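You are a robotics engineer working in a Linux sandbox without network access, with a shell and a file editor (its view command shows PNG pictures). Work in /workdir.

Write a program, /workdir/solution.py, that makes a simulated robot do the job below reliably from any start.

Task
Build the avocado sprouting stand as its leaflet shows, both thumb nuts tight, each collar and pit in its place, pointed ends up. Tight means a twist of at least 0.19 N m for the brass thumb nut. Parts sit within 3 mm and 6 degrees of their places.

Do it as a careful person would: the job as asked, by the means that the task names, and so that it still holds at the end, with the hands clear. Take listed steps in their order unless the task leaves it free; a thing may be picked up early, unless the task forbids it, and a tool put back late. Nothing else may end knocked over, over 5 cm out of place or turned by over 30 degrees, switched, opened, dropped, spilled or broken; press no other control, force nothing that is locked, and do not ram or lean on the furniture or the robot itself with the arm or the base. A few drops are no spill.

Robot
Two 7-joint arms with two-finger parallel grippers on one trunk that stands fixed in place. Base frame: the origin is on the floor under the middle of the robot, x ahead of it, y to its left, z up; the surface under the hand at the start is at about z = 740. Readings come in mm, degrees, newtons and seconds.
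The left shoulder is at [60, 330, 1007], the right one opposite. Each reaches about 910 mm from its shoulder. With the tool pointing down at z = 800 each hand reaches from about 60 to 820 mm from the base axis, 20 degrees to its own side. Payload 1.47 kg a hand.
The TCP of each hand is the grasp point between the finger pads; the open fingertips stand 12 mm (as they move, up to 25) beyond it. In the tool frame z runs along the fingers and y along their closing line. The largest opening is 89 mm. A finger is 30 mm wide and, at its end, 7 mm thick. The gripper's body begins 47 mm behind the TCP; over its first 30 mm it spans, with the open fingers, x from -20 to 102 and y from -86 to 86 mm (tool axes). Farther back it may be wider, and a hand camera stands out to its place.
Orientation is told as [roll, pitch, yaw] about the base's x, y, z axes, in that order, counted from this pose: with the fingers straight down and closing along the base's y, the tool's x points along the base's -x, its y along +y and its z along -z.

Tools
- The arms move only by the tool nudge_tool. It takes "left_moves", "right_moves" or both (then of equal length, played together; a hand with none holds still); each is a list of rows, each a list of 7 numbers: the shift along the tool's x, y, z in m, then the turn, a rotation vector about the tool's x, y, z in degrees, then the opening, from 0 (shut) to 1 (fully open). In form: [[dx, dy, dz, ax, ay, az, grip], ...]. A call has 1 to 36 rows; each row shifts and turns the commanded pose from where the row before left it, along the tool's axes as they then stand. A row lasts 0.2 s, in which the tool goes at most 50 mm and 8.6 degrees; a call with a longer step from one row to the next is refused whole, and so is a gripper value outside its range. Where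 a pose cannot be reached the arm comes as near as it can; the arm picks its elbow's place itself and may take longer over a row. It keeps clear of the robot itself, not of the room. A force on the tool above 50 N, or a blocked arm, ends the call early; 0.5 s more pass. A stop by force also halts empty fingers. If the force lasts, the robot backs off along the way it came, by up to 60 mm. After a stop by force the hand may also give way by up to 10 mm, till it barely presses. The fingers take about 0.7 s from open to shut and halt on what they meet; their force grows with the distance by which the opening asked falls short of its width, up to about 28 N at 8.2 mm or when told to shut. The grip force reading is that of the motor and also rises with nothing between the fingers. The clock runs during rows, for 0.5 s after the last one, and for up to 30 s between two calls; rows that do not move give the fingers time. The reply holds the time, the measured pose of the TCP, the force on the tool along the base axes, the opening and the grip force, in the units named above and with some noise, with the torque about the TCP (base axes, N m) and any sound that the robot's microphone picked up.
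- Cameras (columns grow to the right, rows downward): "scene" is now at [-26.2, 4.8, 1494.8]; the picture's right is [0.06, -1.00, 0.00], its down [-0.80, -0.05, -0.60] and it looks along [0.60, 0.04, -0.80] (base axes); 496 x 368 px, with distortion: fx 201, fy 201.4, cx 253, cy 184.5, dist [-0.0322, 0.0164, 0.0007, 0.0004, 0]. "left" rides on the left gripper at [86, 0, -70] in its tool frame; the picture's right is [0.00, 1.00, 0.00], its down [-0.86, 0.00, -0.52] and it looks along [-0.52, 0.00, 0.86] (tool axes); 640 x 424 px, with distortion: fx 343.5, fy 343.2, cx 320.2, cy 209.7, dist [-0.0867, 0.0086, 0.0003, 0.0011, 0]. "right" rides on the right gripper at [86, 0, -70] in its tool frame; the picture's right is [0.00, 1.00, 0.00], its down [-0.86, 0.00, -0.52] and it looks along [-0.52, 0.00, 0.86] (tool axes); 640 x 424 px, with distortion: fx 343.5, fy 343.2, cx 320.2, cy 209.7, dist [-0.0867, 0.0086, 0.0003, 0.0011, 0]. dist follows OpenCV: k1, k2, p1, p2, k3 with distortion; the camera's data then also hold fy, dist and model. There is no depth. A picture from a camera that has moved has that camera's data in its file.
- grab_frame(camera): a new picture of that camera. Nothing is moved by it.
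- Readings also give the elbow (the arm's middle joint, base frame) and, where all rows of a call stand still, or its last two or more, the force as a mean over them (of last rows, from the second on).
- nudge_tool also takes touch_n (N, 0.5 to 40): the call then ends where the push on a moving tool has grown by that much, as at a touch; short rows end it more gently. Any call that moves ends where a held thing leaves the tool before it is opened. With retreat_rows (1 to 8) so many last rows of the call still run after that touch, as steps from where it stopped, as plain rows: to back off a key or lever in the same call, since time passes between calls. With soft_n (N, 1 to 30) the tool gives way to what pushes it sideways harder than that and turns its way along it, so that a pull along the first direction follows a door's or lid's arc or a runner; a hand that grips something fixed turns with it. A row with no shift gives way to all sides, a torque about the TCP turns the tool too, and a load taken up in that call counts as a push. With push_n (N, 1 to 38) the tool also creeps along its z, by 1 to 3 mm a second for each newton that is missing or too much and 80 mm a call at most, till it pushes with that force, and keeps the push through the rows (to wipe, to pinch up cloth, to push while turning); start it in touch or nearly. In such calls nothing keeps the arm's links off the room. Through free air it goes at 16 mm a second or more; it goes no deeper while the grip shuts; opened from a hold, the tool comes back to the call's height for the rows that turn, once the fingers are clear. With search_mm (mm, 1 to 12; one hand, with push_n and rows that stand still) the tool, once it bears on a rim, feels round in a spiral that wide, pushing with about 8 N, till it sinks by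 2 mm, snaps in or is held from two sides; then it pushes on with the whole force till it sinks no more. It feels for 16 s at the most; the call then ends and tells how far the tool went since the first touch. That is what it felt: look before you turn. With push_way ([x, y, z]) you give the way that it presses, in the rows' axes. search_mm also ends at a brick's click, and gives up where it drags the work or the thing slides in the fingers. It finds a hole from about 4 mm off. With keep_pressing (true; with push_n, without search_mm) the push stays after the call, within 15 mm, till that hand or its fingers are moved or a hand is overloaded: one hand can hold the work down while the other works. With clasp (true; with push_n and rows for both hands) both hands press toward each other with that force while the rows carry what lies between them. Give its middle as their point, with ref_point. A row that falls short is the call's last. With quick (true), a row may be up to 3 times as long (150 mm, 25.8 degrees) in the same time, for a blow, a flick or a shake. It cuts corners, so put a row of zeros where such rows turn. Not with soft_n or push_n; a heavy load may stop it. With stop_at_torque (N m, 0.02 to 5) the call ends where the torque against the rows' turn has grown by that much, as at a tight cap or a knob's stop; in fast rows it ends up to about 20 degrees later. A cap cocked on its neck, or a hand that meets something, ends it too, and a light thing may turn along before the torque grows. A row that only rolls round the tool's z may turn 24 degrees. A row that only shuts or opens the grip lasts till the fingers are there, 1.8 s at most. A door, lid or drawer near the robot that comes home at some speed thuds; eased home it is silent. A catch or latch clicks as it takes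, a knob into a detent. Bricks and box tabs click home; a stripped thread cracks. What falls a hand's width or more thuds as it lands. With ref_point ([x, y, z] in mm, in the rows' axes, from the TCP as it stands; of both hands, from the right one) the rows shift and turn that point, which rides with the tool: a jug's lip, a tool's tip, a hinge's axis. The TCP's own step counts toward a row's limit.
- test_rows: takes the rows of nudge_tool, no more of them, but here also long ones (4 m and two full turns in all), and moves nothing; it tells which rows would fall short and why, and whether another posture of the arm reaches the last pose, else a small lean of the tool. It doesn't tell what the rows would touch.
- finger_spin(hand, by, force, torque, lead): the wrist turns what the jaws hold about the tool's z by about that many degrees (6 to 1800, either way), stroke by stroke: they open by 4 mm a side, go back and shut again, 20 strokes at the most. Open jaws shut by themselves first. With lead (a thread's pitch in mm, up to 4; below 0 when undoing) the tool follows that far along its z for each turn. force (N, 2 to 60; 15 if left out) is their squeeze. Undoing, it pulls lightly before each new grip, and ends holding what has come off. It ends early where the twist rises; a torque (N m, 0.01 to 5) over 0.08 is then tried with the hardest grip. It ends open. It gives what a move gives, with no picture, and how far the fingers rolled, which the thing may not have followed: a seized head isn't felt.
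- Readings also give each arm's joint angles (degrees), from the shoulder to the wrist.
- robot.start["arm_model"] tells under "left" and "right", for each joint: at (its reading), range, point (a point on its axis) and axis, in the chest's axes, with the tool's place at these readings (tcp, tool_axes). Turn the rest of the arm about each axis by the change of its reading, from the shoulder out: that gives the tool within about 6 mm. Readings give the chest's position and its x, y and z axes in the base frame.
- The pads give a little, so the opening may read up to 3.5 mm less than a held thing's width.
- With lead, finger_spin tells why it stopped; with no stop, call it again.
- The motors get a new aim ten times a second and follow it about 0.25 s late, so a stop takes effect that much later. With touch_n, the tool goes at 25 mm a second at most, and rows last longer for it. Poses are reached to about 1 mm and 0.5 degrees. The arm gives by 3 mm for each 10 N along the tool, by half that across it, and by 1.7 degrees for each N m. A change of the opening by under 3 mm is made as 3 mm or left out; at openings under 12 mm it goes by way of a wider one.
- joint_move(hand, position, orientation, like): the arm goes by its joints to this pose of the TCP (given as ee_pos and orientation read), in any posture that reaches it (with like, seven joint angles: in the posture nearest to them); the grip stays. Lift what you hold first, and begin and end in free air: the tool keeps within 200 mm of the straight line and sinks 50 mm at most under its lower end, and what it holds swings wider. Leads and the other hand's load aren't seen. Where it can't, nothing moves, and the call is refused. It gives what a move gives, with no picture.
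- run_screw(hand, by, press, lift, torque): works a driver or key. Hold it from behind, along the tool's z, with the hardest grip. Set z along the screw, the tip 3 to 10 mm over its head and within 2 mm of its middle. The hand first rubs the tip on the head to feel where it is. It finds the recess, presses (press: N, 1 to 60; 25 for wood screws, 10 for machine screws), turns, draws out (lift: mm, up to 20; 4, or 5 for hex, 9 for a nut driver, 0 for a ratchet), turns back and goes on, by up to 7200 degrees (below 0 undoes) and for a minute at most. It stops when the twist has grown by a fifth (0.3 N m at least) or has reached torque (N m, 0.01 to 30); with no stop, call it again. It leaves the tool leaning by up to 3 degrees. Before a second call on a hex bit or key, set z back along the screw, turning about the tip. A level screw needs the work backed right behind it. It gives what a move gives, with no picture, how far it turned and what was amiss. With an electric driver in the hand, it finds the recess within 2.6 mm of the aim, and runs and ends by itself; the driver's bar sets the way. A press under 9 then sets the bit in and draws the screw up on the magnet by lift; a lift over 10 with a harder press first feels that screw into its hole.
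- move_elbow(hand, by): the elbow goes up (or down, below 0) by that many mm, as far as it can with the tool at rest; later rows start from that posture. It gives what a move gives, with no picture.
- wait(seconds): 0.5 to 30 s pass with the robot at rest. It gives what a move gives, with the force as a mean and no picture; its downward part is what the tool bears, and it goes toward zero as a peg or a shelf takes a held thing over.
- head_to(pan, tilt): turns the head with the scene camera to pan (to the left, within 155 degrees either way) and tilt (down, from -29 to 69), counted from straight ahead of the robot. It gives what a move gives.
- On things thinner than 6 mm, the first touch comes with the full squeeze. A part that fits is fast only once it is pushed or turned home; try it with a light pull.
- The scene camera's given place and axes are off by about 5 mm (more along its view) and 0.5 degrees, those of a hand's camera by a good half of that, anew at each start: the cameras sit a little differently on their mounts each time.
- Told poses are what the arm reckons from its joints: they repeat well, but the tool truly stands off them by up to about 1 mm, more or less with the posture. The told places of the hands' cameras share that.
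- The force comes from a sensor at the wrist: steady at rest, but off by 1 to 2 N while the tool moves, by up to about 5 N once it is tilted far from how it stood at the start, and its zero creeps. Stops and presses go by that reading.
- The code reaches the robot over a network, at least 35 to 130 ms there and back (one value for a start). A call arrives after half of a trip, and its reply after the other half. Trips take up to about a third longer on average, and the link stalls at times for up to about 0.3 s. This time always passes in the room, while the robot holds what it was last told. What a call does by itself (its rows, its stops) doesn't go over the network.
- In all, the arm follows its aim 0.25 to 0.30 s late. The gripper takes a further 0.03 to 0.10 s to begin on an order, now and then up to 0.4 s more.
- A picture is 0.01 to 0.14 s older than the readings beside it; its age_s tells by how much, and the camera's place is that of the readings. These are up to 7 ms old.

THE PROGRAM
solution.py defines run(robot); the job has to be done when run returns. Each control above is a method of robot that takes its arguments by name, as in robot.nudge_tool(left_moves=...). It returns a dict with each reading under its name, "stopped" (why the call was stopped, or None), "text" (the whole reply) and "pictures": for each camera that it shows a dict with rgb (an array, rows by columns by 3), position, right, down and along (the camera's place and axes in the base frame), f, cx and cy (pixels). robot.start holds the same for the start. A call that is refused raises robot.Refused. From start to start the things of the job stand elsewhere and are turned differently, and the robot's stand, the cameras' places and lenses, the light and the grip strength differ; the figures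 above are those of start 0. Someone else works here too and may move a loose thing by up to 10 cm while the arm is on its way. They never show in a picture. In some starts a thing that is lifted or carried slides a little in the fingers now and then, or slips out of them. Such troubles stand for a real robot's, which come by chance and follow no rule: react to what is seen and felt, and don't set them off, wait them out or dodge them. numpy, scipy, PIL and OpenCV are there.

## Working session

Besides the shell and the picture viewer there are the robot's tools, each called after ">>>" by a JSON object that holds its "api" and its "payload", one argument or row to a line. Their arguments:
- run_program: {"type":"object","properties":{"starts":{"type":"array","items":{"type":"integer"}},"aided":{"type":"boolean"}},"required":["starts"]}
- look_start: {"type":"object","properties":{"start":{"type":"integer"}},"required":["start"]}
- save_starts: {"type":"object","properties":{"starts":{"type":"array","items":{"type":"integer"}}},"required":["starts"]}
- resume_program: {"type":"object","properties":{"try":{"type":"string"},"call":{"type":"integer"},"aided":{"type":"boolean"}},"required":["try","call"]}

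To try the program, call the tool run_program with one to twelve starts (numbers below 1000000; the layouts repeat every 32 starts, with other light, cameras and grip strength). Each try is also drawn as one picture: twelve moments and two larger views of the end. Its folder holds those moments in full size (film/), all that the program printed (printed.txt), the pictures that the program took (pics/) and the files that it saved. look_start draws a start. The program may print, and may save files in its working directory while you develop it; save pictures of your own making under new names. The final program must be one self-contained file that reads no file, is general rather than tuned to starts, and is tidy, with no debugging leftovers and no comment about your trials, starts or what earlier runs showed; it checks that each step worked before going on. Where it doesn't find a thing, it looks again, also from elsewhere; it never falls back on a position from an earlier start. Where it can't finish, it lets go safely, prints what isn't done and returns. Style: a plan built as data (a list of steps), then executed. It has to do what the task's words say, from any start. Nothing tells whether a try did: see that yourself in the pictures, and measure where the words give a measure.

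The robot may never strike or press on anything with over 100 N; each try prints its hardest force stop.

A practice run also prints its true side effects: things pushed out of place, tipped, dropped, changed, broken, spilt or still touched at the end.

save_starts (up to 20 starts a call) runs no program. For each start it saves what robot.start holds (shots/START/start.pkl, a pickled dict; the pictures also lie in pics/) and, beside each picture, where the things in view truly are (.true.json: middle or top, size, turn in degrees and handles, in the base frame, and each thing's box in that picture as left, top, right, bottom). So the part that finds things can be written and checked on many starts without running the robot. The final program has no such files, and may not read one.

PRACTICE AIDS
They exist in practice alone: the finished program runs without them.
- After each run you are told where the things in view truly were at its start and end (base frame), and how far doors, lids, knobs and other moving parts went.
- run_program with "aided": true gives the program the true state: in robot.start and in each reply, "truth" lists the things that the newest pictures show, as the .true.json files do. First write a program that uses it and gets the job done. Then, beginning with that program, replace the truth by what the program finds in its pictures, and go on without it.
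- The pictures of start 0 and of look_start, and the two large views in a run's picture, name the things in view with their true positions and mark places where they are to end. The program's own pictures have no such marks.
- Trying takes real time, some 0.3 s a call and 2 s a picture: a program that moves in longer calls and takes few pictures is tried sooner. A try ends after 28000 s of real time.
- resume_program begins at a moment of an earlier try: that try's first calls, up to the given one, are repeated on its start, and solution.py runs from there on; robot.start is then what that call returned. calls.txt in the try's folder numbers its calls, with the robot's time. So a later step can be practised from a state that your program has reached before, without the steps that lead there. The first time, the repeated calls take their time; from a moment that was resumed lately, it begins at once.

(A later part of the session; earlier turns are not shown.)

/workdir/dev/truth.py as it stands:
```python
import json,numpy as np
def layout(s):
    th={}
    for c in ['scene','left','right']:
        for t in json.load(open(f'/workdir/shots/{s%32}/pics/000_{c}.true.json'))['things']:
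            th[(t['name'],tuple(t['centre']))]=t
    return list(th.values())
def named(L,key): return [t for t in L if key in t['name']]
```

```bash
cd /workdir && awk '/^STEP 14/,0' runs/032_start286/log.txt | grep -v "study\|hold p" | cut -c1-220 | head -120
```

```text
STEP 14 the stake t1018.6 cpu 65
  MOVE STAKE [ 751.6 -297.2  752. ] right final=True to [672.3 118.  746.1] cost 119 [-180.   60.    0.] c25 [173.  60.   0.] c33
  #390 t1031 l nudge_ n14  p[ 338.9  469.8 1069.5] a[-160.1   15.    -0. ] F[-0.4  0.2 -0.8] w88.3  q[ 35 -64 -35 139 -40  86  32]
  #391 t1036 r nudge_ n15  p[ 725.2 -297.8  984.4] a[-179.9   60.1   -0.2] F[-0.1 -0.4 -0.4] w27.6  q[ -18   20   18  103 -138    2  133]
  #393 t1037 r nudge_ n1  p[ 725.7 -297.6  969.6] a[-180.    60.1   -0.2] F[ 0.  -0.3  0. ] w27.6  
  #394 t1039 r nudge_ n1 {'touch_n': 6} p[ 724.7 -296.7  929.2] a[179.7  60.   -0.2] F[ 0.1  0.  -0.4] w27.6  
  #396 t1040 r nudge_ n2  p[ 724.6 -297.   929.4] a[179.7  60.   -0.2] F[-0.3 -0.2  0.2] w5.5  
  #398 t1043 r nudge_ n5  p[ 724.9 -298.   978.4] a[179.7  60.   -0.2] F[-0.3 -0.6 -0.5] w5.5  
  #399 t1049 r nudge_ n21  p[ 646.1  122.  1016.9] a[173.3  59.8   0.1] F[-0.3 -0.3 -0.1] w5.5  q[ 29  35  26  82 -84  58 100]
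    meas STAND p[122] ag0.94 at[656.5 159.6 740.1] d[0.4 0.4 0. ] r[ 0.   0.  -0.2]
    tip p122 [-0.7  0.3 -0. ] from hole [-1.3  0.4  9.5]
    home [646.  121.7 923.4]
  #401 t1051 r nudge_ n2  p[ 646.3  122.5 1010.3] a[173.1  60.2   0.1] F[-0.2 -0.5 -0.2] w5.5  
  #402 t1058 r nudge_ n36 {'touch_n': 3} p[647.3 121.7 939. ] a[173.2  60.2   0.1] F[0.1 0.  0. ] w5.5  q[ 30  41  25  84 -92  56 109]
  #403 t1060 r nudge_ n11 {'touch_n': 3} p[647.8 121.8 939. ] a[173.1  60.2   0.1] F[ 0.1 -0.2  0.7] w5.5 STOP row 4: touch q[ 30  41  25  84 -92  56 109]
  #404 t1061 r nudge_ n2  p[652.  122.2 943.3] a[173.4  58.6   0.7] F[-0.2  0.  -0.1] w5.5  
  #405 t1062 r nudge_ n13 {'touch_n': 3} p[652.1 122.6 939.6] a[173.3  58.6   0.7] F[-0.1 -0.3  0.3] w5.5 STOP row 5: touch q[ 30  42  25  82 -89  56 106]
  #406 t1063 r nudge_ n2  p[652.2 122.3 943.8] a[173.5  58.1   1. ] F[ 0.2 -0.1 -0.1] w5.5  
  #407 t1065 r nudge_ n13 {'touch_n': 3} p[652.1 122.6 939.7] a[173.4  58.3   0.9] F[ 0.  -0.3  0.6] w5.5 STOP row 5: touch q[ 30  42  25  82 -89  56 106]
  #408 t1066 r nudge_ n2  p[652.2 121.4 943.5] a[173.3  58.1   0.4] F[ 0.  -0.3 -0.5] w5.5  
  #409 t1068 r nudge_ n13 {'touch_n': 3} p[651.8 121.6 939.5] a[173.1  58.5   0.3] F[-0.1 -0.6  0.3] w5.5 STOP row 5: touch q[ 30  42  25  82 -89  56 107]
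  #410 t1069 r nudge_ n2  p[652.9 121.9 944.2] a[173.4  57.5   0.6] F[-0.8 -0.3 -0.5] w5.5  
  #411 t1070 r nudge_ n13 {'touch_n': 3} p[652.9 121.9 939.8] a[173.4  57.5   0.7] F[ 0.6 -0.3  0.5] w5.5 STOP row 5: touch q[ 30  42  25  82 -88  56 105]
  #412 t1071 r nudge_ n2  p[651.7 121.5 943.1] a[173.1  57.8   0.1] F[ 0.5  0.  -0.4] w5.5  
  #413 t1073 r nudge_ n13 {'touch_n': 3} p[652.6 120.7 939.3] a[173.   57.9  -0.1] F[-0.2 -0.2 -0.3] w0.0 STOP row 6: touch q[ 30  41  25  82 -88  55 106]
TROUBLE the part slipped out of the fingers
  #414 t1074 r nudge_ n3  p[652.  120.8 995. ] a[173.   57.9  -0.1] F[ 0.1 -0.1 -0.5] w0.0  
  #415 t1078 r nudge_ n16  p[ 410.4 -329.5 1044.9] a[179.8  31.3  -0.3] F[ 0.2 -0.3 -0.5] w0.0  q[ 18 -52 -15 156 -20  46  16]
  #416 t1079 r joint_ n0  p[ 412.6 -330.  1046.5] a[179.7  31.2  -0.1] F[ 0.  -0.1 -0.5] w0.0  
  #417 t1081 r nudge_ n5  p[ 340.7 -470.9 1071.1] a[160.4  14.8   0.1] F[ 0.1 -0.4 -0.6] w0.0  
  #418 t1083 l nudge_ n5  p[ 411.9  329.1 1046. ] a[-179.8   30.7   -0.2] F[-0.5  0.9 -1.3] w88.3  
  #419 t1084 l joint_ n0  p[ 410.9  329.8 1045.3] a[179.8  30.8  -0. ] F[-0.5  0.7 -1.2] w88.3  
  #420 t1086 l nudge_ n5  p[ 323.2  290.  1045.1] a[-179.7   31.4    0. ] F[-0.4  1.2 -1. ] w88.3  
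  #422 t1089 l nudge_ n9  p[ 612.6  290.3 1044.8] a[-179.8   31.1   -0.1] F[-0.6  0.7 -1.6] w88.3  q[ -3  -6   8 123  -3  32   7]
  #424 t1091 l nudge_ n9  p[ 563.    10.3 1046.7] a[-179.7   31.2   -0.1] F[-0.7  1.  -1.6] w88.3  q[ 11   6  28 107 -30  47  56]
  #426 t1093 l nudge_ n7  p[ 321.4   11.  1046.1] a[-180.    30.9   -0.1] F[-0.6  1.2 -1.6] w88.3  
  #428 t1097 l nudge_ n13  p[ 341.2  471.3 1068.9] a[-160.    14.8    0.2] F[-0.1  0.4 -0.5] w88.3  q[  9 -51 -24 140 -22  74  14]
  #429 t1099 r nudge_ n7  p[ 322.6 -290.1 1045.7] a[179.9  30.8  -0.1] F[ 0.  -0.4 -0.5] w88.8  
  #431 t1101 r nudge_ n9  p[ 612.8 -289.2 1045.1] a[180.   30.8   0. ] F[ 0.1 -0.5  0. ] w88.8  q[ -4  -6   9 123  -3  32   7]
  #433 t1104 r nudge_ n9  p[ 561.9  -10.2 1044.7] a[179.9  30.8   0. ] F[-0.1 -0.1 -0.4] w88.8  q[ 10   6  29 107 -30  46  55]
  #435 t1107 r nudge_ n7  p[ 322.7  -10.1 1044.1] a[179.9  30.8   0.1] F[ 0.  -0.5 -0.1] w88.8  
STOCK [('LEAFLET', 816, 90, 741), ('LEAFLET', 822, -810, 741), ('BASE', 656, 160, 740), ('HOLDER', 412, 262, 740), ('RACK', 748, -211, 740), ('REST', 517, 87, 741), ('STAKE', 752, -297, 752)] [array([ 1.6,  2.4, -1.9, -0
  #437 t1112 r nudge_ n15  p[ 712.7 -296.7 1014.6] a[83.3 -0.1 -0.1] F[ 0.2 -0.3 -0.1] w88.8  q[ -4  41  14  51  -9  88 103]
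  #439 t1116 r nudge_ n15  p[ 712.1 -297.8 1012.2] a[-177.     0.1    0.1] F[-0.3 -0.1 -0.3] w88.8  q[-12  43  30  51 -20  89   8]
  #441 t1120 r nudge_ n15  p[ 711.7 -297.9 1012.1] a[-77.4   0.    0. ] F[ 0.3 -0.2 -0.5] w88.8  q[-18  47  46  51 -31  92 -87]
EXAMINED STAKE False [ 751.6 -296.8  752. ] [0. 0. 1.] 
  #443 t1126 r nudge_ n15  p[ 412.1 -330.5 1045.2] a[179.8  31.4  -0.1] F[ 0.3 -0.4 -0.7] w88.8  q[-50 -65  36 152  51  62 -39]
  #444 t1128 r joint_ n0  p[ 413.  -330.  1046.3] a[179.7  30.9   0.1] F[ 0.  -0.2 -0.5] w88.8  
  #445 t1130 r nudge_ n5  p[ 339.9 -470.2 1069.8] a[160.5  15.    0. ] F[ 0.2 -0.1 -0.5] w88.8  
  #446 t1135 l nudge_ n20  p[ 673.1  117.4 1020.7] a[60.8 -0.1  0. ] F[ 0.  -0.3 -0.2] w88.3  q[  34   44  -32   49   21   91 -109]
  #448 t1138 l nudge_ n15  p[ 672.9  118.  1020.1] a[161.2  -0.    0.1] F[-0.2 -0.1 -0.6] w88.3  q[ 40  47 -45  49  31  93 -12]
  #450 t1141 l nudge_ n9  p[ 412.3  329.2 1046. ] a[-180.    31.4   -0. ] F[-0.7  1.  -1.3] w88.3  q[ 43 -60 -32 152 -45  57  35]
  #451 t1143 l joint_ n0  p[ 411.4  329.9 1044.9] a[-180.    31.1   -0.1] F[-0.7  1.4 -1.2] w88.3  
  #452 t1146 l nudge_ n13  p[ 672.8  118.7 1020.6] a[-99.1  -0.1  -0.3] F[-0.2  0.  -0.4] w88.3  q[  5  43  28  50 -19  91 108]
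EXAMINED STAKE True [660.8 122.5 761.7] [ 0.2 -0.   1. ] 
  MOVE STAKE [660.8 122.5 761.7] left final=True to [672.6 118.3 746.1] cost 22 [130.  22.   7.] c10 [83. 30.  0.] c12
  #454 t1154 l nudge_ n19  p[ 692.4  119.6 1019.7] a[130.   21.8   6.7] F[-0.4 -0.2 -0.5] w18.4  q[-27  42  61  76 -21  64 -22]
  #456 t1155 l nudge_ n1  p[ 692.6  118.5 1005.2] a[130.5  23.2   7. ] F[-0.2 -0.2 -0.8] w18.4  
  #457 t1157 l nudge_ n1 {'touch_n': 6} p[691.6 119.8 964.5] a[130.5  23.2   7.1] F[-0.7 -0.6 -0.7] w18.4  
  #459 t1158 l nudge_ n2  p[692.8 119.8 964.1] a[130.2  22.9   7. ] F[-1.1  0.7 -0.6] w6.0  
  #461 t1161 l nudge_ n7  p[ 704.7  118.4 1041.1] a[130.2  23.1   7. ] F[-0.5 -0.2 -0.9] w6.0  
  #462 t1164 l nudge_ n12  p[ 674.   127.3 1046. ] a[83.2 29.7  0.1] F[ 0.  -0.8  0.2] w6.0  q[-27  52  70  61 -20  83 -69]
    meas STAND p[140] ag0.73 at[657.3 158.9 740.1] d[ 0.8 -0.7  0. ] r[0.  0.  0.6]
    tip p140 [1.  4.4 0. ] from hole [-0.4  4.6 11.4]
    home [675.1 126.9 951.3]
  #464 t1165 l nudge_ n2  p[ 674.8  127.2 1038. ] a[83.7 31.   0.2] F[-0.1 -1.  -0.4] w6.0  
  #465 t1173 l nudge_ n36 {'touch_n': 3} p[674.6 126.2 967.1] a[83.7 31.   0.3] F[-0.4 -0.9 -0.3] w6.0  q[-32  56  70  74 -22  71 -70]
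  #466 t1176 l nudge_ n11 {'touch_n': 3} p[675.1 126.1 949.7] a[83.7 31.1  0.2] F[-0.5 -1.2  0.2] w6.0 STOP row 11: touch q[-32  57  70  76 -23  69 -70]
LOWER STAKE True pecks 0 [ 0.1 -0.9 -1.7] tilt 0.1
  #467 t1177 l nudge_ n2  p[675.1 126.  949.7] a[83.7 31.1  0.2] F[-0.6 -0.9 -0.2] w28.1  
  #468 t1178 l nudge_ n3  p[678.  152.8 998. ] a[83.7 31.1  0.2] F[-0.7 -1.3 -0.7] w28.1  
    meas STAND p[141] ag0.88 at[657.6 160.7 740.1] d[0.3 1.8 0. ] r[-0.  -0.  -0.1]
SITS STAKE True 1 [-0.9 -1.6 -0. ] tilt 0.0 [-0. -0.] 
  #470 t1182 l nudge_ n16  p[ 412.2  330.6 1045.4] a[-179.9   31.    -0. ] F[-1.1  0.9 -1.4] w88.8  q[-149   55  155  154  -34   51   26]
  #471 t1187 l joint_ n0  p[ 411.3  330.1 1044.9] a[179.9  30.8  -0.1] F[-0.8  1.  -1.5] w88.8  
  #472 t1192 l nudge_ n22  p[667.7 237.5 921.9] a[ 61.6 -20.1  -0.3] F[-0.4  0.9  0.1] w88.8  q[ 22  27  -9  92 -18  58 -95]
  #474 t1199 l nudge_ n32  p[667.2 238.1 921. ] a[-78.6 -19.9   0.3] F[-0.8 -0.2 -0.5] w88.8  q[ 29  31 -35  90  41  66  83]
    meas STAND p[142, 143] ag0.88 at[657.2 160.4 740.1] d[-0.4 -0.3  0. ] r[0. 0. 0.]
SITS bare True 2 [ 0.7 -2.   0.3] tilt 2.5 [-1.4  2.1] 
  #476 t1201 l nudge_ n3  p[658.3 160.7 920.1] a[-85.8 -20.1   0.1] F[-0.3 -0.5 -0.4] w88.8  
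  #478 t1208 l nudge_ n30  p[657.4 160.3 980.7] a[ 54.1 -20.2  -0. ] F[-0.6  1.  -0.4] w88.8  q[ 28  26  -7  84 -18  67 -98]
    meas STAND p[144, 145] ag0.83 at[657.1 160.1 740.1] d[-0.1 -0.3  0. ] r[0. 0. 0.]
SITS sprouted True 2 [ 0.9 -1.1  0.3] tilt 0.7 [-0.5 -0.5] 
  #480 t1210 l nudge_ n3  p[ 650.    83.3 1004.8] a[ 47.6 -19.9   0.3] F[-0.5  1.2 -0.7] w88.8  
  #482 t1217 l nudge_ n30  p[ 649.7   81.9 1003.5] a[-92.6 -20.3  -0.2] F[-0.6 -0.8 -0.5] w88.8  q[ 37  33 -31  72  37  79  90]
    meas STAND p[146, 147] ag0.75 at[657.7 160.3 740.1] d[0.6 0.2 0. ] r[-0.   0.   0.1]
SITS leafy True 2 [-0.4 -1.1 -0. ] tilt 3.3 [ 3.  -1.5] 
  #484 t1221 l nudge_ n14  p[ 339.7  471.5 1069. ] a[-160.2   15.2    0.3] F[-1.1  0.3 -1.1] w88.8  q[ 30 -61 -34 139 -36  82  28]
END t1221 cpu 84 pics 147
```

View /workdir/runs/032_start286/film.png

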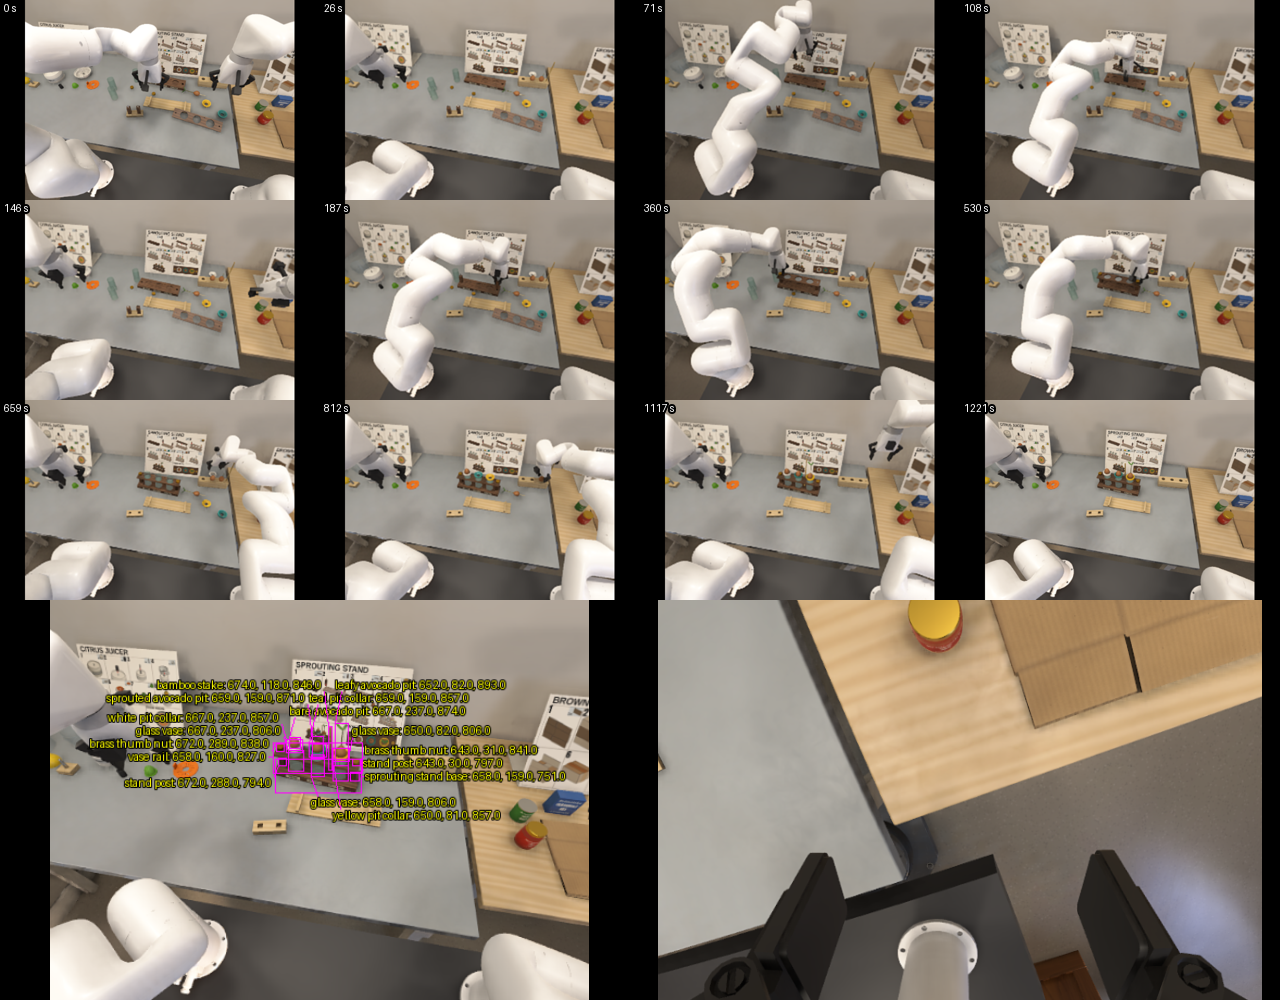

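```bash
cd /workdir && cat dev/env.py; cat src/20_picture.py | sed -n '95,254p'
```

```text
import sys,glob,pickle,os,time,json
sys.path.insert(0,'/workdir/dev')
for _f in sorted(glob.glob('/workdir/src/*.py')): exec(compile(open(_f).read(),_f,'exec'))
from truth import layout,named
np.set_printoptions(precision=2,suppress=True,linewidth=200)
def load(f,mount=None):
    data,_,r=pickle.load(open(f,'rb'))
    h=min(('left','right'),key=lambda h:np.linalg.norm(np.array(r[h+'_ee_pos'])-data['position']))
    tool=frame(r[h+'_ee_pos'],Rotation.from_euler('xyz',r[h+'_orientation'],degrees=True).as_matrix()@TOOL_DOWN)
    p=Picture(data,np.zeros(9) if mount is None else mount,tool,r[h+'_gripper_width']); p.hand=h; p.name=f; return p
def draw(p,pose,edges,matches=None,scale=2,im=None):
    if im is None: im=cv2.resize(p.rgb[:,:,::-1].copy(),None,fx=scale,fy=scale,interpolation=cv2.INTER_CUBIC)
    f=lambda u:(int((u[0]+.5)*scale),int((u[1]+.5)*scale))
    for e in edges:
        for u in p.pixels(moved(pose,e.points)): cv2.circle(im,f(np.clip(u,-5000,5000)),1,(0,255,0),-1)
    if matches is not None:
        for u in matches.targets: cv2.circle(im,f(u),1,(0,0,255),-1)
    return im
def tile(ims,cols,out='/workdir/pics/m.png'):
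    H=max(i.shape[0] for i in ims);W=max(i.shape[1] for i in ims)
    ims=[np.pad(i,((0,H-i.shape[0]),(0,W-i.shape[1]),(0,0))) for i in ims]
    while len(ims)%cols: ims.append(np.zeros_like(ims[0]))
    cv2.imwrite(out,np.vstack([np.hstack(ims[i:i+cols]) for i in range(0,len(ims),cols)]))
def dd(s): return f'/workdir/runs/007_start33' if s==33 else f'/workdir/runs/008_start{s}'
SURV=(33,34,35,39,41,42,48,50,55)
def survey(s,cal=False,names=('near','far','midfar','midnear')):
    C=pickle.load(open('/workdir/dev/cal.pkl','rb')); out=[]
    for h in ('left','right'):
        m=np.r_[C[(s,h)][0],0,0,0] if cal else np.zeros(9)
        out+=[load(f'{dd(s)}/{h}_{n}.pkl',m) for n in names if os.path.exists(f'{dd(s)}/{h}_{n}.pkl')]
    return out
KIND={k:v for k,v in list(globals().items()) if isinstance(v,Kind)}; KIND.update(COLLARS); KIND.update(PITS)
def lp(run,n):
    d=pickle.load(open(glob.glob(f'/workdir/runs/{run}*/p{n:03d}.pkl')[0],'rb')); T=d['told']
    p=Picture(dict(rgb=d['rgb'],right=T[:3,0],down=T[:3,1],along=T[:3,2],position=T[:3,3],f=d['focal'][0],fy=d['focal'][1],cx=d['centre'][0],cy=d['centre'][1],dist=d['distortion']),d['mount'],d['told_tool'],d['opening'])
    p.truth=d.get('truth'); p.truth=p.truth['things'] if isinstance(p.truth,dict) else p.truth; p.call=d.get('call'); p.held=d['held']; p.things=d['things']; p.n=n; p.hand=d['hand']; return p
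def six(T): return np.r_[T[:3,3],rotation_vector(T[:3,:3])]

def scene_of(p):
    S=Scene()
    for n,T,g in p.things:
        t=S.add(KIND[n],T); t.goal=g; t.name=n
        if n=='BASE': S.base=t
    return S
def pics(run): return sorted(int(f[-7:-4]) for f in glob.glob(glob.glob(f'/workdir/runs/{run}*')[0]+'/p[0-9]*.pkl'))
        return self.layers[name]

    def recalibrated(self):
        vars(self).pop("clear", None)


class Edges:
    """Points on a model's edges (in its own frame), their directions, and the layer that is high to their left."""

    def __init__(self, points, tangents, layer):
        self.points, self.tangents, self.layer = points, tangents, layer

    def where(self, keep):
        return Edges(self.points[keep], self.tangents[keep], self.layer)


def loop_edges(corners, layer, spacing=2.0, trim=0.0, inward=True):
    """Edges along a closed loop that runs anticlockwise as the camera sees it."""
    corners = corners if inward else corners[::-1]
    points, tangents = [], []
    for a, b in zip(corners, np.roll(corners, -1, 0)):
        length = np.linalg.norm(b - a)
        if length > 2 * trim + 1e-6:
            count = max(1, int((length - 2 * trim) / spacing))
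            along = trim + (np.arange(count) + 0.5) / count * (length - 2 * trim)
            points.append(a + np.outer(along / length, b - a))
            tangents.append(np.tile((b - a) / length, (count, 1)))
    if not points:
        return Edges(np.zeros((0, 3)), np.zeros((0, 3)), layer)
    return Edges(np.vstack(points), np.vstack(tangents), layer)


def outline_edges(picture, pose, pieces, spacing=2.0):
    """The silhouette of a body made of convex pieces, each given as (corner points, layer)."""
    to_camera = inverse(picture.pose) @ pose

    def plain(points):
        q = moved(to_camera, points)
        return (1000 * q[:, :2] / np.maximum(q[:, 2:], 1.0)).astype(np.float32)

    hulls = [points[cv2.convexHull(plain(points), clockwise=True, returnPoints=False)[:, 0]] for points, _ in pieces]
    result = []
    for index, (hull, (_, layer)) in enumerate(zip(hulls, pieces)):
        if layer is None:
            continue
        edges = loop_edges(hull, layer, spacing)
        keep = np.ones(len(edges.points), bool)
        for other in hulls[:index] + hulls[index + 1:]:
            a = plain(other)
            along = unit(np.roll(a, -1, 0) - a)
            apart = plain(edges.points)[:, None] - a
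            keep &= (along[:, 0] * apart[..., 1] - along[:, 1] * apart[..., 0]).max(1) > 5
        result.append(edges.where(keep))
    return result


class Scan:
    """How much it looks like an edge, step by step across each point of a model's edges in one picture."""

    def __init__(self, picture, pose, edge_sets, reach, clear=None):
        self.picture = picture
        self.steps = np.arange(-reach - 3.0, reach + 3.01, 0.5)
        self.points = np.vstack([np.zeros((0, 3))] + [edges.points for edges in edge_sets])
        tangents = np.vstack([np.zeros((0, 3))] + [edges.tangents for edges in edge_sets])
        layers = np.array([edges.layer for edges in edge_sets for _ in edges.points], str)
        self.at = picture.pixels(moved(pose, self.points))
        along = unit(picture.pixels(moved(pose, self.points + 0.2 * tangents)) - self.at)
        self.normals = np.c_[-along[:, 1], along[:, 0]]
        lines = self.at[:, None] + self.steps[:, None] * self.normals[:, None]
        free = picture.sample(picture.clear if clear is None else clear, lines) > 0.99
        self.usable = ndimage.minimum_filter1d(free, 9, axis=1) & (np.abs(self.steps) <= reach)
        self.usable &= self.usable[:, [len(self.steps) // 2]]
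        colours = picture.sample(picture.smooth, lines)
        self.slope = np.linalg.norm(ndimage.gaussian_filter1d(colours, 1.2, 1, 1), axis=2)
        contrast = np.linalg.norm(ndimage.gaussian_filter1d(np.log(colours + 15), 1.2, 1, 1), axis=2)
        ridge = np.maximum(contrast - 0.8 * ndimage.uniform_filter1d(contrast, 13, axis=1), 0)
        self.sharp = self.usable * ridge / (ridge + 0.015)
        self.fall = self.sharp.copy()
        for layer in set(layers) - {"any"}:
            values = picture.sample(picture.layer(layer), lines[layers == layer])
            self.fall[layers == layer] = -7 * ndimage.gaussian_filter1d(values, 2.0, 1, 1) * self.usable[layers == layer]

    def shifts(self, pose, camera=None):
        """How far across its edge each point lies at another pose."""
        return np.sum((self.picture.pixels(moved(pose, self.points), camera) - self.at) * self.normals, 1)


class Matches(Scan):
    """Where a model's edge points were found in one picture: where their layer falls or, by_sharpness, at any sharp change."""

    def __init__(self, picture, pose, edge_sets, reach, clear=None, by_sharpness=False):
        super().__init__(picture, pose, edge_sets, reach, clear)
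        self.offered = int(self.usable.any(1).sum())
        evidence = self.sharp if by_sharpness else self.fall
        rows, columns = np.arange(len(self.at)), np.arange(len(self.steps))
        best = np.argmax(np.minimum(evidence, 1.0 + 0.1 * evidence) * (1 - 0.3 * (self.steps / reach) ** 2), 1)
        peak = np.clip(np.argmax(self.slope * (np.abs(columns - best[:, None]) <= 2), 1), 1, len(columns) - 2)
        before, top, after = (self.slope[rows, peak + k] for k in (-1, 0, 1))
        found = self.steps[peak] + 0.5 * np.clip(0.5 * (after - before) / np.maximum(2 * top - before - after, 1e-6), -1, 1)
        weights = ramp(evidence[rows, best], *((0.2, 0.8) if by_sharpness else (0.1, 0.5)))
        self.points, self.at, self.normals, self.found, self.weights = (
            values[weights > 0] for values in (self.points, self.at, self.normals, found, weights))

    def residuals(self, pose, scale, camera=None):
        """Robust residuals: far misses count for little."""
        misses = self.shifts(pose, camera) - self.found
        return np.sign(misses) * np.sqrt(self.weights * np.log1p((misses / scale) ** 2)) * scale

    def support(self, pose):
        return float(np.sum((np.abs(self.shifts(pose) - self.found) < 1.2) * np.minimum(2 * self.weights, 1)))


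class Fit:
    """A pose, place(x), to be fitted to pictures, with x expected within spread of zero."""

    def __init__(self, pictures, edges_of, place, spread, masks=None):
        self.views = list(zip(pictures, masks or [None] * len(pictures)))
        self.edges_of, self.place, self.spread = edges_of, place, np.asarray(spread, float)
        self.x = np.zeros(len(spread))
        self.agreement = 0.0

    @property
    def pose(self):
        return self.place(self.x)

    def follow(self, reaches, by_sharpness=False):
        """Draw the edges to the nearest matches, within ever fewer pixels."""
        for reach in reaches:
            pose = self.pose
            matches = [Matches(p, pose, self.edges_of(p, pose), reach, mask, by_sharpness) for p, mask in self.views]

            def residuals(x):
                trial = self.place(x)
                return np.concatenate([m.residuals(trial, max(0.6, reach / 4)) for m in matches] + [x / self.spread])

            self.x = least_squares(residuals, self.x, x_scale=self.spread, max_nfev=12).x
        self.agreement = sum(m.support(self.pose) for m in matches) / max(sum(m.offered for m in matches), 25)
        return self

    def explore(self, reach, share):
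        """Try very many poses within a share of the spread and go to the one that has most edges on its side."""
        pose, dice = self.pose, np.random.default_rng(0)
        scans = [Scan(p, pose, self.edges_of(p, pose), reach, mask) for p, mask in self.views]
        used = np.concatenate([scan.usable.any(1) for scan in scans])
        evidence = np.vstack([scan.sharp * (0.6 + 0.4 * np.clip(scan.fall, -1, 1)) for scan in scans])[used]
        rates = np.array([np.concatenate([scan.shifts(self.place(self.x + 0.05 * step)) for scan in scans])[used] / 0.05
                          for step in np.diag(self.spread)], np.float32)
        rows, middle = np.arange(len(evidence)), evidence.shape[1] // 2
        best, scatter = np.zeros((1, len(self.x))), share
        for blur in (4.0, 2.5, 1.5, 0.8):
            trials = np.vstack([best, best[dice.integers(len(best), size=2500)] + scatter * dice.normal(size=(2500, len(self.x)))])
            columns = np.clip(2 * trials.astype(np.float32) @ rates + (middle + 0.5), 0, 2 * middle).astype(int)
            scores = (ndimage.gaussian_filter1d(evidence, blur, 1)[rows, columns].sum(1) * math.sqrt(1 + blur * blur / 4)
                      - 0.004 * len(rows) * np.sum((trials + self.x / self.spread) ** 2, 1))
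            best, scatter = trials[np.argsort(-scores)[:40]], scatter / 3
        self.x = self.x + best[0] * self.spread
        return self

    def pin_down(self, reach=24):
        return self.explore(reach, 1.0).explore(8, 0.25).follow((1.5, 1.5), by_sharpness=True)
```

```bash
cd /workdir && cat src/60_scene.py; cat src/05_sizes.py
```

```text
# ---------------------------------------------------------------- what stands where


class Thing:
    """Something on the table; a part has a goal in the base's frame once it is built in."""

    def __init__(self, kind, pose, doubtful=False):
        self.kind, self.pose, self.home = kind, pose, pose
        self.goal = None
        self.doubtful, self.lost = doubtful, False
        self.bounded = None

    @property
    def movable(self):
        return self.goal is None and self.kind in STOCK and not self.lost

    def bounds(self):
        """The lowest and highest corner of a box around each of its solids."""
        if self.bounded is not self.pose:
            corners = [moved(self.pose, solid.corners) for solid in self.kind.solids]
            self.boxes, self.bounded = [(points.min(0), points.max(0)) for points in corners], self.pose
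        return self.boxes


class Scene:
    def __init__(self, places=()):
        self.places = places
        self.things = []
        self.shadows = []
        self.base = None
        self.table = None
        self.clutter = np.zeros((0, 2))

    def add(self, kind, pose, doubtful=False):
        self.things.append(Thing(kind, pose, doubtful))
        return self.things[-1]

    def loose(self, kind):
        return [thing for thing in self.things if thing.kind is kind and thing.goal is None]

    def riders(self, board):
        """The things that are built into the base or stand in the rack or the posts' holder."""
        if board is self.base:
            return [thing for thing in self.things if thing.goal is not None]
        return [thing for thing in self.things if thing is not board and board.kind in (RACK, HOLDER)
                and board.kind.solids[0].distance(thing.pose[None, :3, 3], board.pose) < -2]

    def forget(self, part):
        """Drop a thing from the scene. With one that stands in the rack, the rack and all in it go: it may have been shifted.

        A part leaves a shadow, which the hands keep clear of till the part is found again or that spot has been looked at.
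        """
        loads = [[rack, *self.riders(rack)] for rack in self.loose(RACK)]
        for thing in next((load for load in loads if part in load), [part]):
            self.things.remove(thing)
            thing.lost = True
            if thing.kind in STOCK:
                self.shadows.append(thing)

    def carry(self, thing, pose):
        """Give a thing a new pose; all that rides on it goes along."""
        change = pose @ inverse(thing.pose)
        for rider in self.riders(thing):
            rider.pose = change @ rider.pose
        thing.pose = pose

    @contextlib.contextmanager
    def carried(self, board, pose):
        """The scene as it would be with a board at another pose."""
        poses = {thing: thing.pose for thing in self.things}
        self.carry(board, pose)
        try:
            yield
        finally:
            for thing, before in poses.items():
                thing.pose = before

    def boards(self, part):
        """The boards near a part that can be slid away from it."""
        near = self.distances(moved(part.pose, [(0, 0, part.kind.middle)]), part, 110.0)
        return [thing for thing, distance in near.items() if thing.kind in (BASE, RACK, HOLDER) and -2 < distance < 110]

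    @contextlib.contextmanager
    def filled(self, places):
        """The scene as it will be once these places are filled."""
        things, self.things = self.things, list(self.things)
        for place in places:
            for part in self.loose(place.kind)[:1]:
                self.things.remove(part)
            self.add(place.kind, self.base.pose @ place.goal).goal = place.goal
        try:
            yield
        finally:
            self.things = things

    def distances(self, points, without=None, within=25.0):
        """How far the points keep from each thing that is near them."""
        x, y, z = np.ascontiguousarray(points.T)
        least, most = points.min(0) - within, points.max(0) + within
        result = {}
        for thing in self.things + self.shadows:
            for solid, (low, high) in zip(thing.kind.solids, thing.bounds()) if thing is not without else ():
                if (high > least).all() and (low < most).all():
                    near = ((z < high[2] + within) & (x > low[0] - within) & (x < high[0] + within)
                            & (y > low[1] - within) & (y < high[1] + within))
                    if near.any():
                        result[thing] = min(result.get(thing, within), solid.distance(points[near], thing.pose))
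        return result

    def clearance(self, points, without=None):
        return min([points[:, 2].min() - TABLE, 25.0, *self.distances(points, without).values()])

    def headroom(self, forearm, without=None):
        """How far a forearm at this pose keeps from all things."""
        corners = moved(forearm, FOREARM.corners)
        least, most = corners.min(0) - 25, corners.max(0) + 25
        return min([25.0] + [FOREARM.distance(moved(thing.pose, thing.kind.cloud), forearm) for thing in self.things + self.shadows
                             if thing is not without and any((high > least).all() and (low < most).all() for low, high in thing.bounds())])

    def inland(self, points):
        """How far the points keep from the table's edge."""
        return min(cv2.pointPolygonTest(self.table, tuple(map(float, point[:2])), True) for point in points)

    def neighbours(self, poses, without):
        """The loose parts near any of these poses, the nearest first."""
        near = self.distances(np.array([pose[:3, 3] + 30 * UP for pose in poses]), without, 130.0)
        return sorted((thing for thing, distance in near.items() if thing.movable and distance < 130), key=near.get)

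    def views(self, pictures, subject, reach=150):
        """The pictures, for finding a thing near where it is known to be."""
        own = (BASE, RAIL) if subject is self.base else ()
        screens = [thing for thing in self.things if thing is not subject and gap(thing.pose, subject.pose) < 400
                   and not (thing.kind in own and thing.goal is not None)]
        return Views(pictures, *[(middle - reach, middle + reach) for middle in subject.pose[:2, 3]], screens)

    def built(self, kind):
        return [thing for thing in self.things if thing.kind is kind and thing.goal is not None]

    def kind_of(self, thing):
        """A thing's kind; the base with its rail on is seen and gripped as the stand."""
        return STAND if thing is self.base and self.built(RAIL) else thing.kind

    def occupant(self, place):
        return next((thing for thing in self.things if thing.goal is place.goal), None)

    def search(self, views, kind, *supposed):
        """The likeliest pose of a part that may have fallen anywhere, also onto the stand or into it, as (pose, merit)."""
        if kind is STAKE and self.built(RAIL):
            pose, merit = views.leaning_stake(self.base.pose)
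            if merit > kind.seen + 0.2:
                return pose, merit
        seats = [self.base.pose @ place.goal for place in self.places if place.kind.layer == kind.layer and not self.occupant(place)]
        for thing in self.things:
            misleading = thing.movable or thing.kind.layer == kind.layer or kind is STAKE
            if misleading and not any(thing.pose is pose for pose in supposed):
                views.hide(thing.kind.shape(thing.pose))
        self.keep_on_table(views)
        poses = [*supposed, *seats, *views.resting_poses(kind, TABLE)]
        views.keep_within(moved(self.base.pose, BASE.solids[0].corners[:4])[:, :2], -5)
        for level in (BASE_HEIGHT, RAIL_TOP)[:1 + len(self.built(RAIL))]:
            poses += views.resting_poses(kind, TABLE + level)
        near = [pose for pose in poses if any(gap(pose, other) < 40 for other in supposed)]
        pose, merit = views.likeliest(kind, near)
        if merit > kind.seen + 0.4:
            return pose, merit
        return max((pose, merit), views.likeliest(kind, [far for far in poses if not any(far is other for other in near)]), key=second)

    def missing(self, kind):
        return STOCK.get(kind, 1) - sum(thing.kind is kind for thing in self.things)

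    def incomplete(self):
        return any(self.missing(kind) > 0 for kind in STOCK)

    def chart(self, pictures):
        """The pictures, for finding things on the table's top in front of the leaflet."""
        views = Views(pictures)
        if self.base is None:
            self.table = views.table_top()
        self.keep_on_table(views)
        for pose in () if self.loose(LEAFLET) else views.find_leaflet():
            for leaflet in (pose, *views.leaflets_beside(pose)):
                self.add(LEAFLET, leaflet)
            self.keep_on_table(views)
        return views

    def keep_on_table(self, views):
        views.keep_within(self.table, -15)
        for leaflet in self.loose(LEAFLET):
            views.hide(LEAFLET.shape(leaflet.pose))
            views.keep_off(leaflet.pose, (-215, 215), (15, 400))

    def take_stock(self, pictures, mirages=None):
        """Find all that is not known yet. Gives the new parts.

        A later search is told what has proved false. It also looks for parts that have fallen over,
        and supposes the rack to hold what it does not show clearly.
        """
        views, known = self.chart(pictures), len(self.things)
        for thing in self.things:
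            if thing.kind is not REST:
                views.hide(thing.kind.shape(thing.pose))

        def note(kind, search):
            for pose in search(self.missing(kind)) if self.missing(kind) > 0 else ():
                if not any(other.kind is kind and gap(pose, other.pose) < 15 for other in mirages or ()):
                    self.add(kind, pose)
                    if kind is not RACK:
                        views.hide(kind.shape(pose))

        def in_rack(kind, seat):
            seats = [frame((*moved(rack.pose, RACK_SEATS[seat])[:2], TABLE + RACK_SEATS[seat][2])) for rack in self.loose(RACK)]
            fits = [Views(pictures).fit(kind, pose, (10, 10, 0.01, 0.01, 0.01, 10)) for pose in seats]
            return best_of(fits, 0.3) or (seats if mirages is not None else [])

        note(RAIL, lambda count: views.find_rail())
        note(POST, lambda count: views.find(POST, TABLE + HOLDER_FLOOR, count))
        posts = [post.pose for post in self.loose(POST)]
        if len(posts) == 2 and gap(*posts) < 65:
            note(HOLDER, lambda count: [flat(*(posts[0] + posts[1])[:2, 3] / 2, TABLE, heading(posts[1][:3, 3] - posts[0][:3, 3]))])
        note(RACK, lambda count: views.find_rack())
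        for name in ("bare", "sprouted"):
            note(PITS[name], lambda count: in_rack(PITS[name], name))
        note(STAKE, lambda count: in_rack(STAKE, "stake"))
        for rack in self.loose(RACK):
            views.hide(RACK.shape(rack.pose))
        note(PITS["leafy"], lambda count: best_of(views.lying_poses(PITS["leafy"]), 0.2))
        for kind in COLLARS.values():
            note(kind, lambda count: views.find(kind))
        note(NUT, lambda count: views.find(NUT, count=count))
        note(REST, lambda count: views.find(REST, yaws=BOARD_YAWS))
        note(VASE, lambda count: views.find(VASE, count=count))
        for kind in () if mirages is None else STOCK:
            note(kind, lambda count: best_of([self.search(self.chart(pictures), kind)], 0.6))
        for rest in self.loose(REST):
            views.hide(REST.shape(rest.pose))
        self.clutter = views.clutter()
        found = [thing for thing in self.things[known:] if thing.movable]
        for part in found:
            part.doubtful = mirages is not None
        return found
# ---------------------------------------------------------------- sizes (mm)
# Each part's frame stands at the middle of its foot, with z along its height.

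TABLE = 740.0
BASE_HEIGHT = 22.0
POST_X = 130.0
VASE_X = 78.0
STAKE_SPOT = (39.0, 21.0)
TENON = 15.0
POST_SHOULDER = 73.0
POST_HEIGHT = 92.0
RAIL_THICKNESS = 9.0
RAIL_Z = BASE_HEIGHT - TENON + POST_SHOULDER
RAIL_TOP = RAIL_Z + RAIL_THICKNESS
VASE_Z = 16.0
VASE_HEIGHT = 100.0
BORE = 23.75
SPIGOT = 8.0
COLLAR_HEIGHT = 18.0
COLLAR_Z = VASE_Z + VASE_HEIGHT - SPIGOT
PIT_Z = COLLAR_Z + 4.5
PIT_BELLY = 17.0
PIT_PROFILE = ((-0.4, 3), (0.7, 6.6), (2.9, 10.5), (6, 13.8), (10, 16.3), (14, 17.4), (17, 17.6), (21, 17.2), (26, 15.7),
               (31, 13.1), (36, 9.4), (40, 5.3), (42.7, 1.5))
STAKE_Z = 6.0
STAKE_LENGTH = 200.0
THREAD = 6.0
PIT_DROP = 0.8
RIM_ROOM = 1.2
TURNING_ROOM = 10.0
SHOVE = 40.0
HOLDER_FLOOR = 5.0
RACK_SEATS = {"bare": (-10.0, 0.0, 48.0), "sprouted": (50.0, 0.0, 48.0), "stake": (86.0, 0.0, 12.0)}

FULL_OPENING = 88.8
ARM_SPAN = 648.9
WRIST_BACK = 246.8
WRIST_ASIDE = 76.0
CAMERA_SEAT = np.array([86.0, 0.0, -70.0])
```

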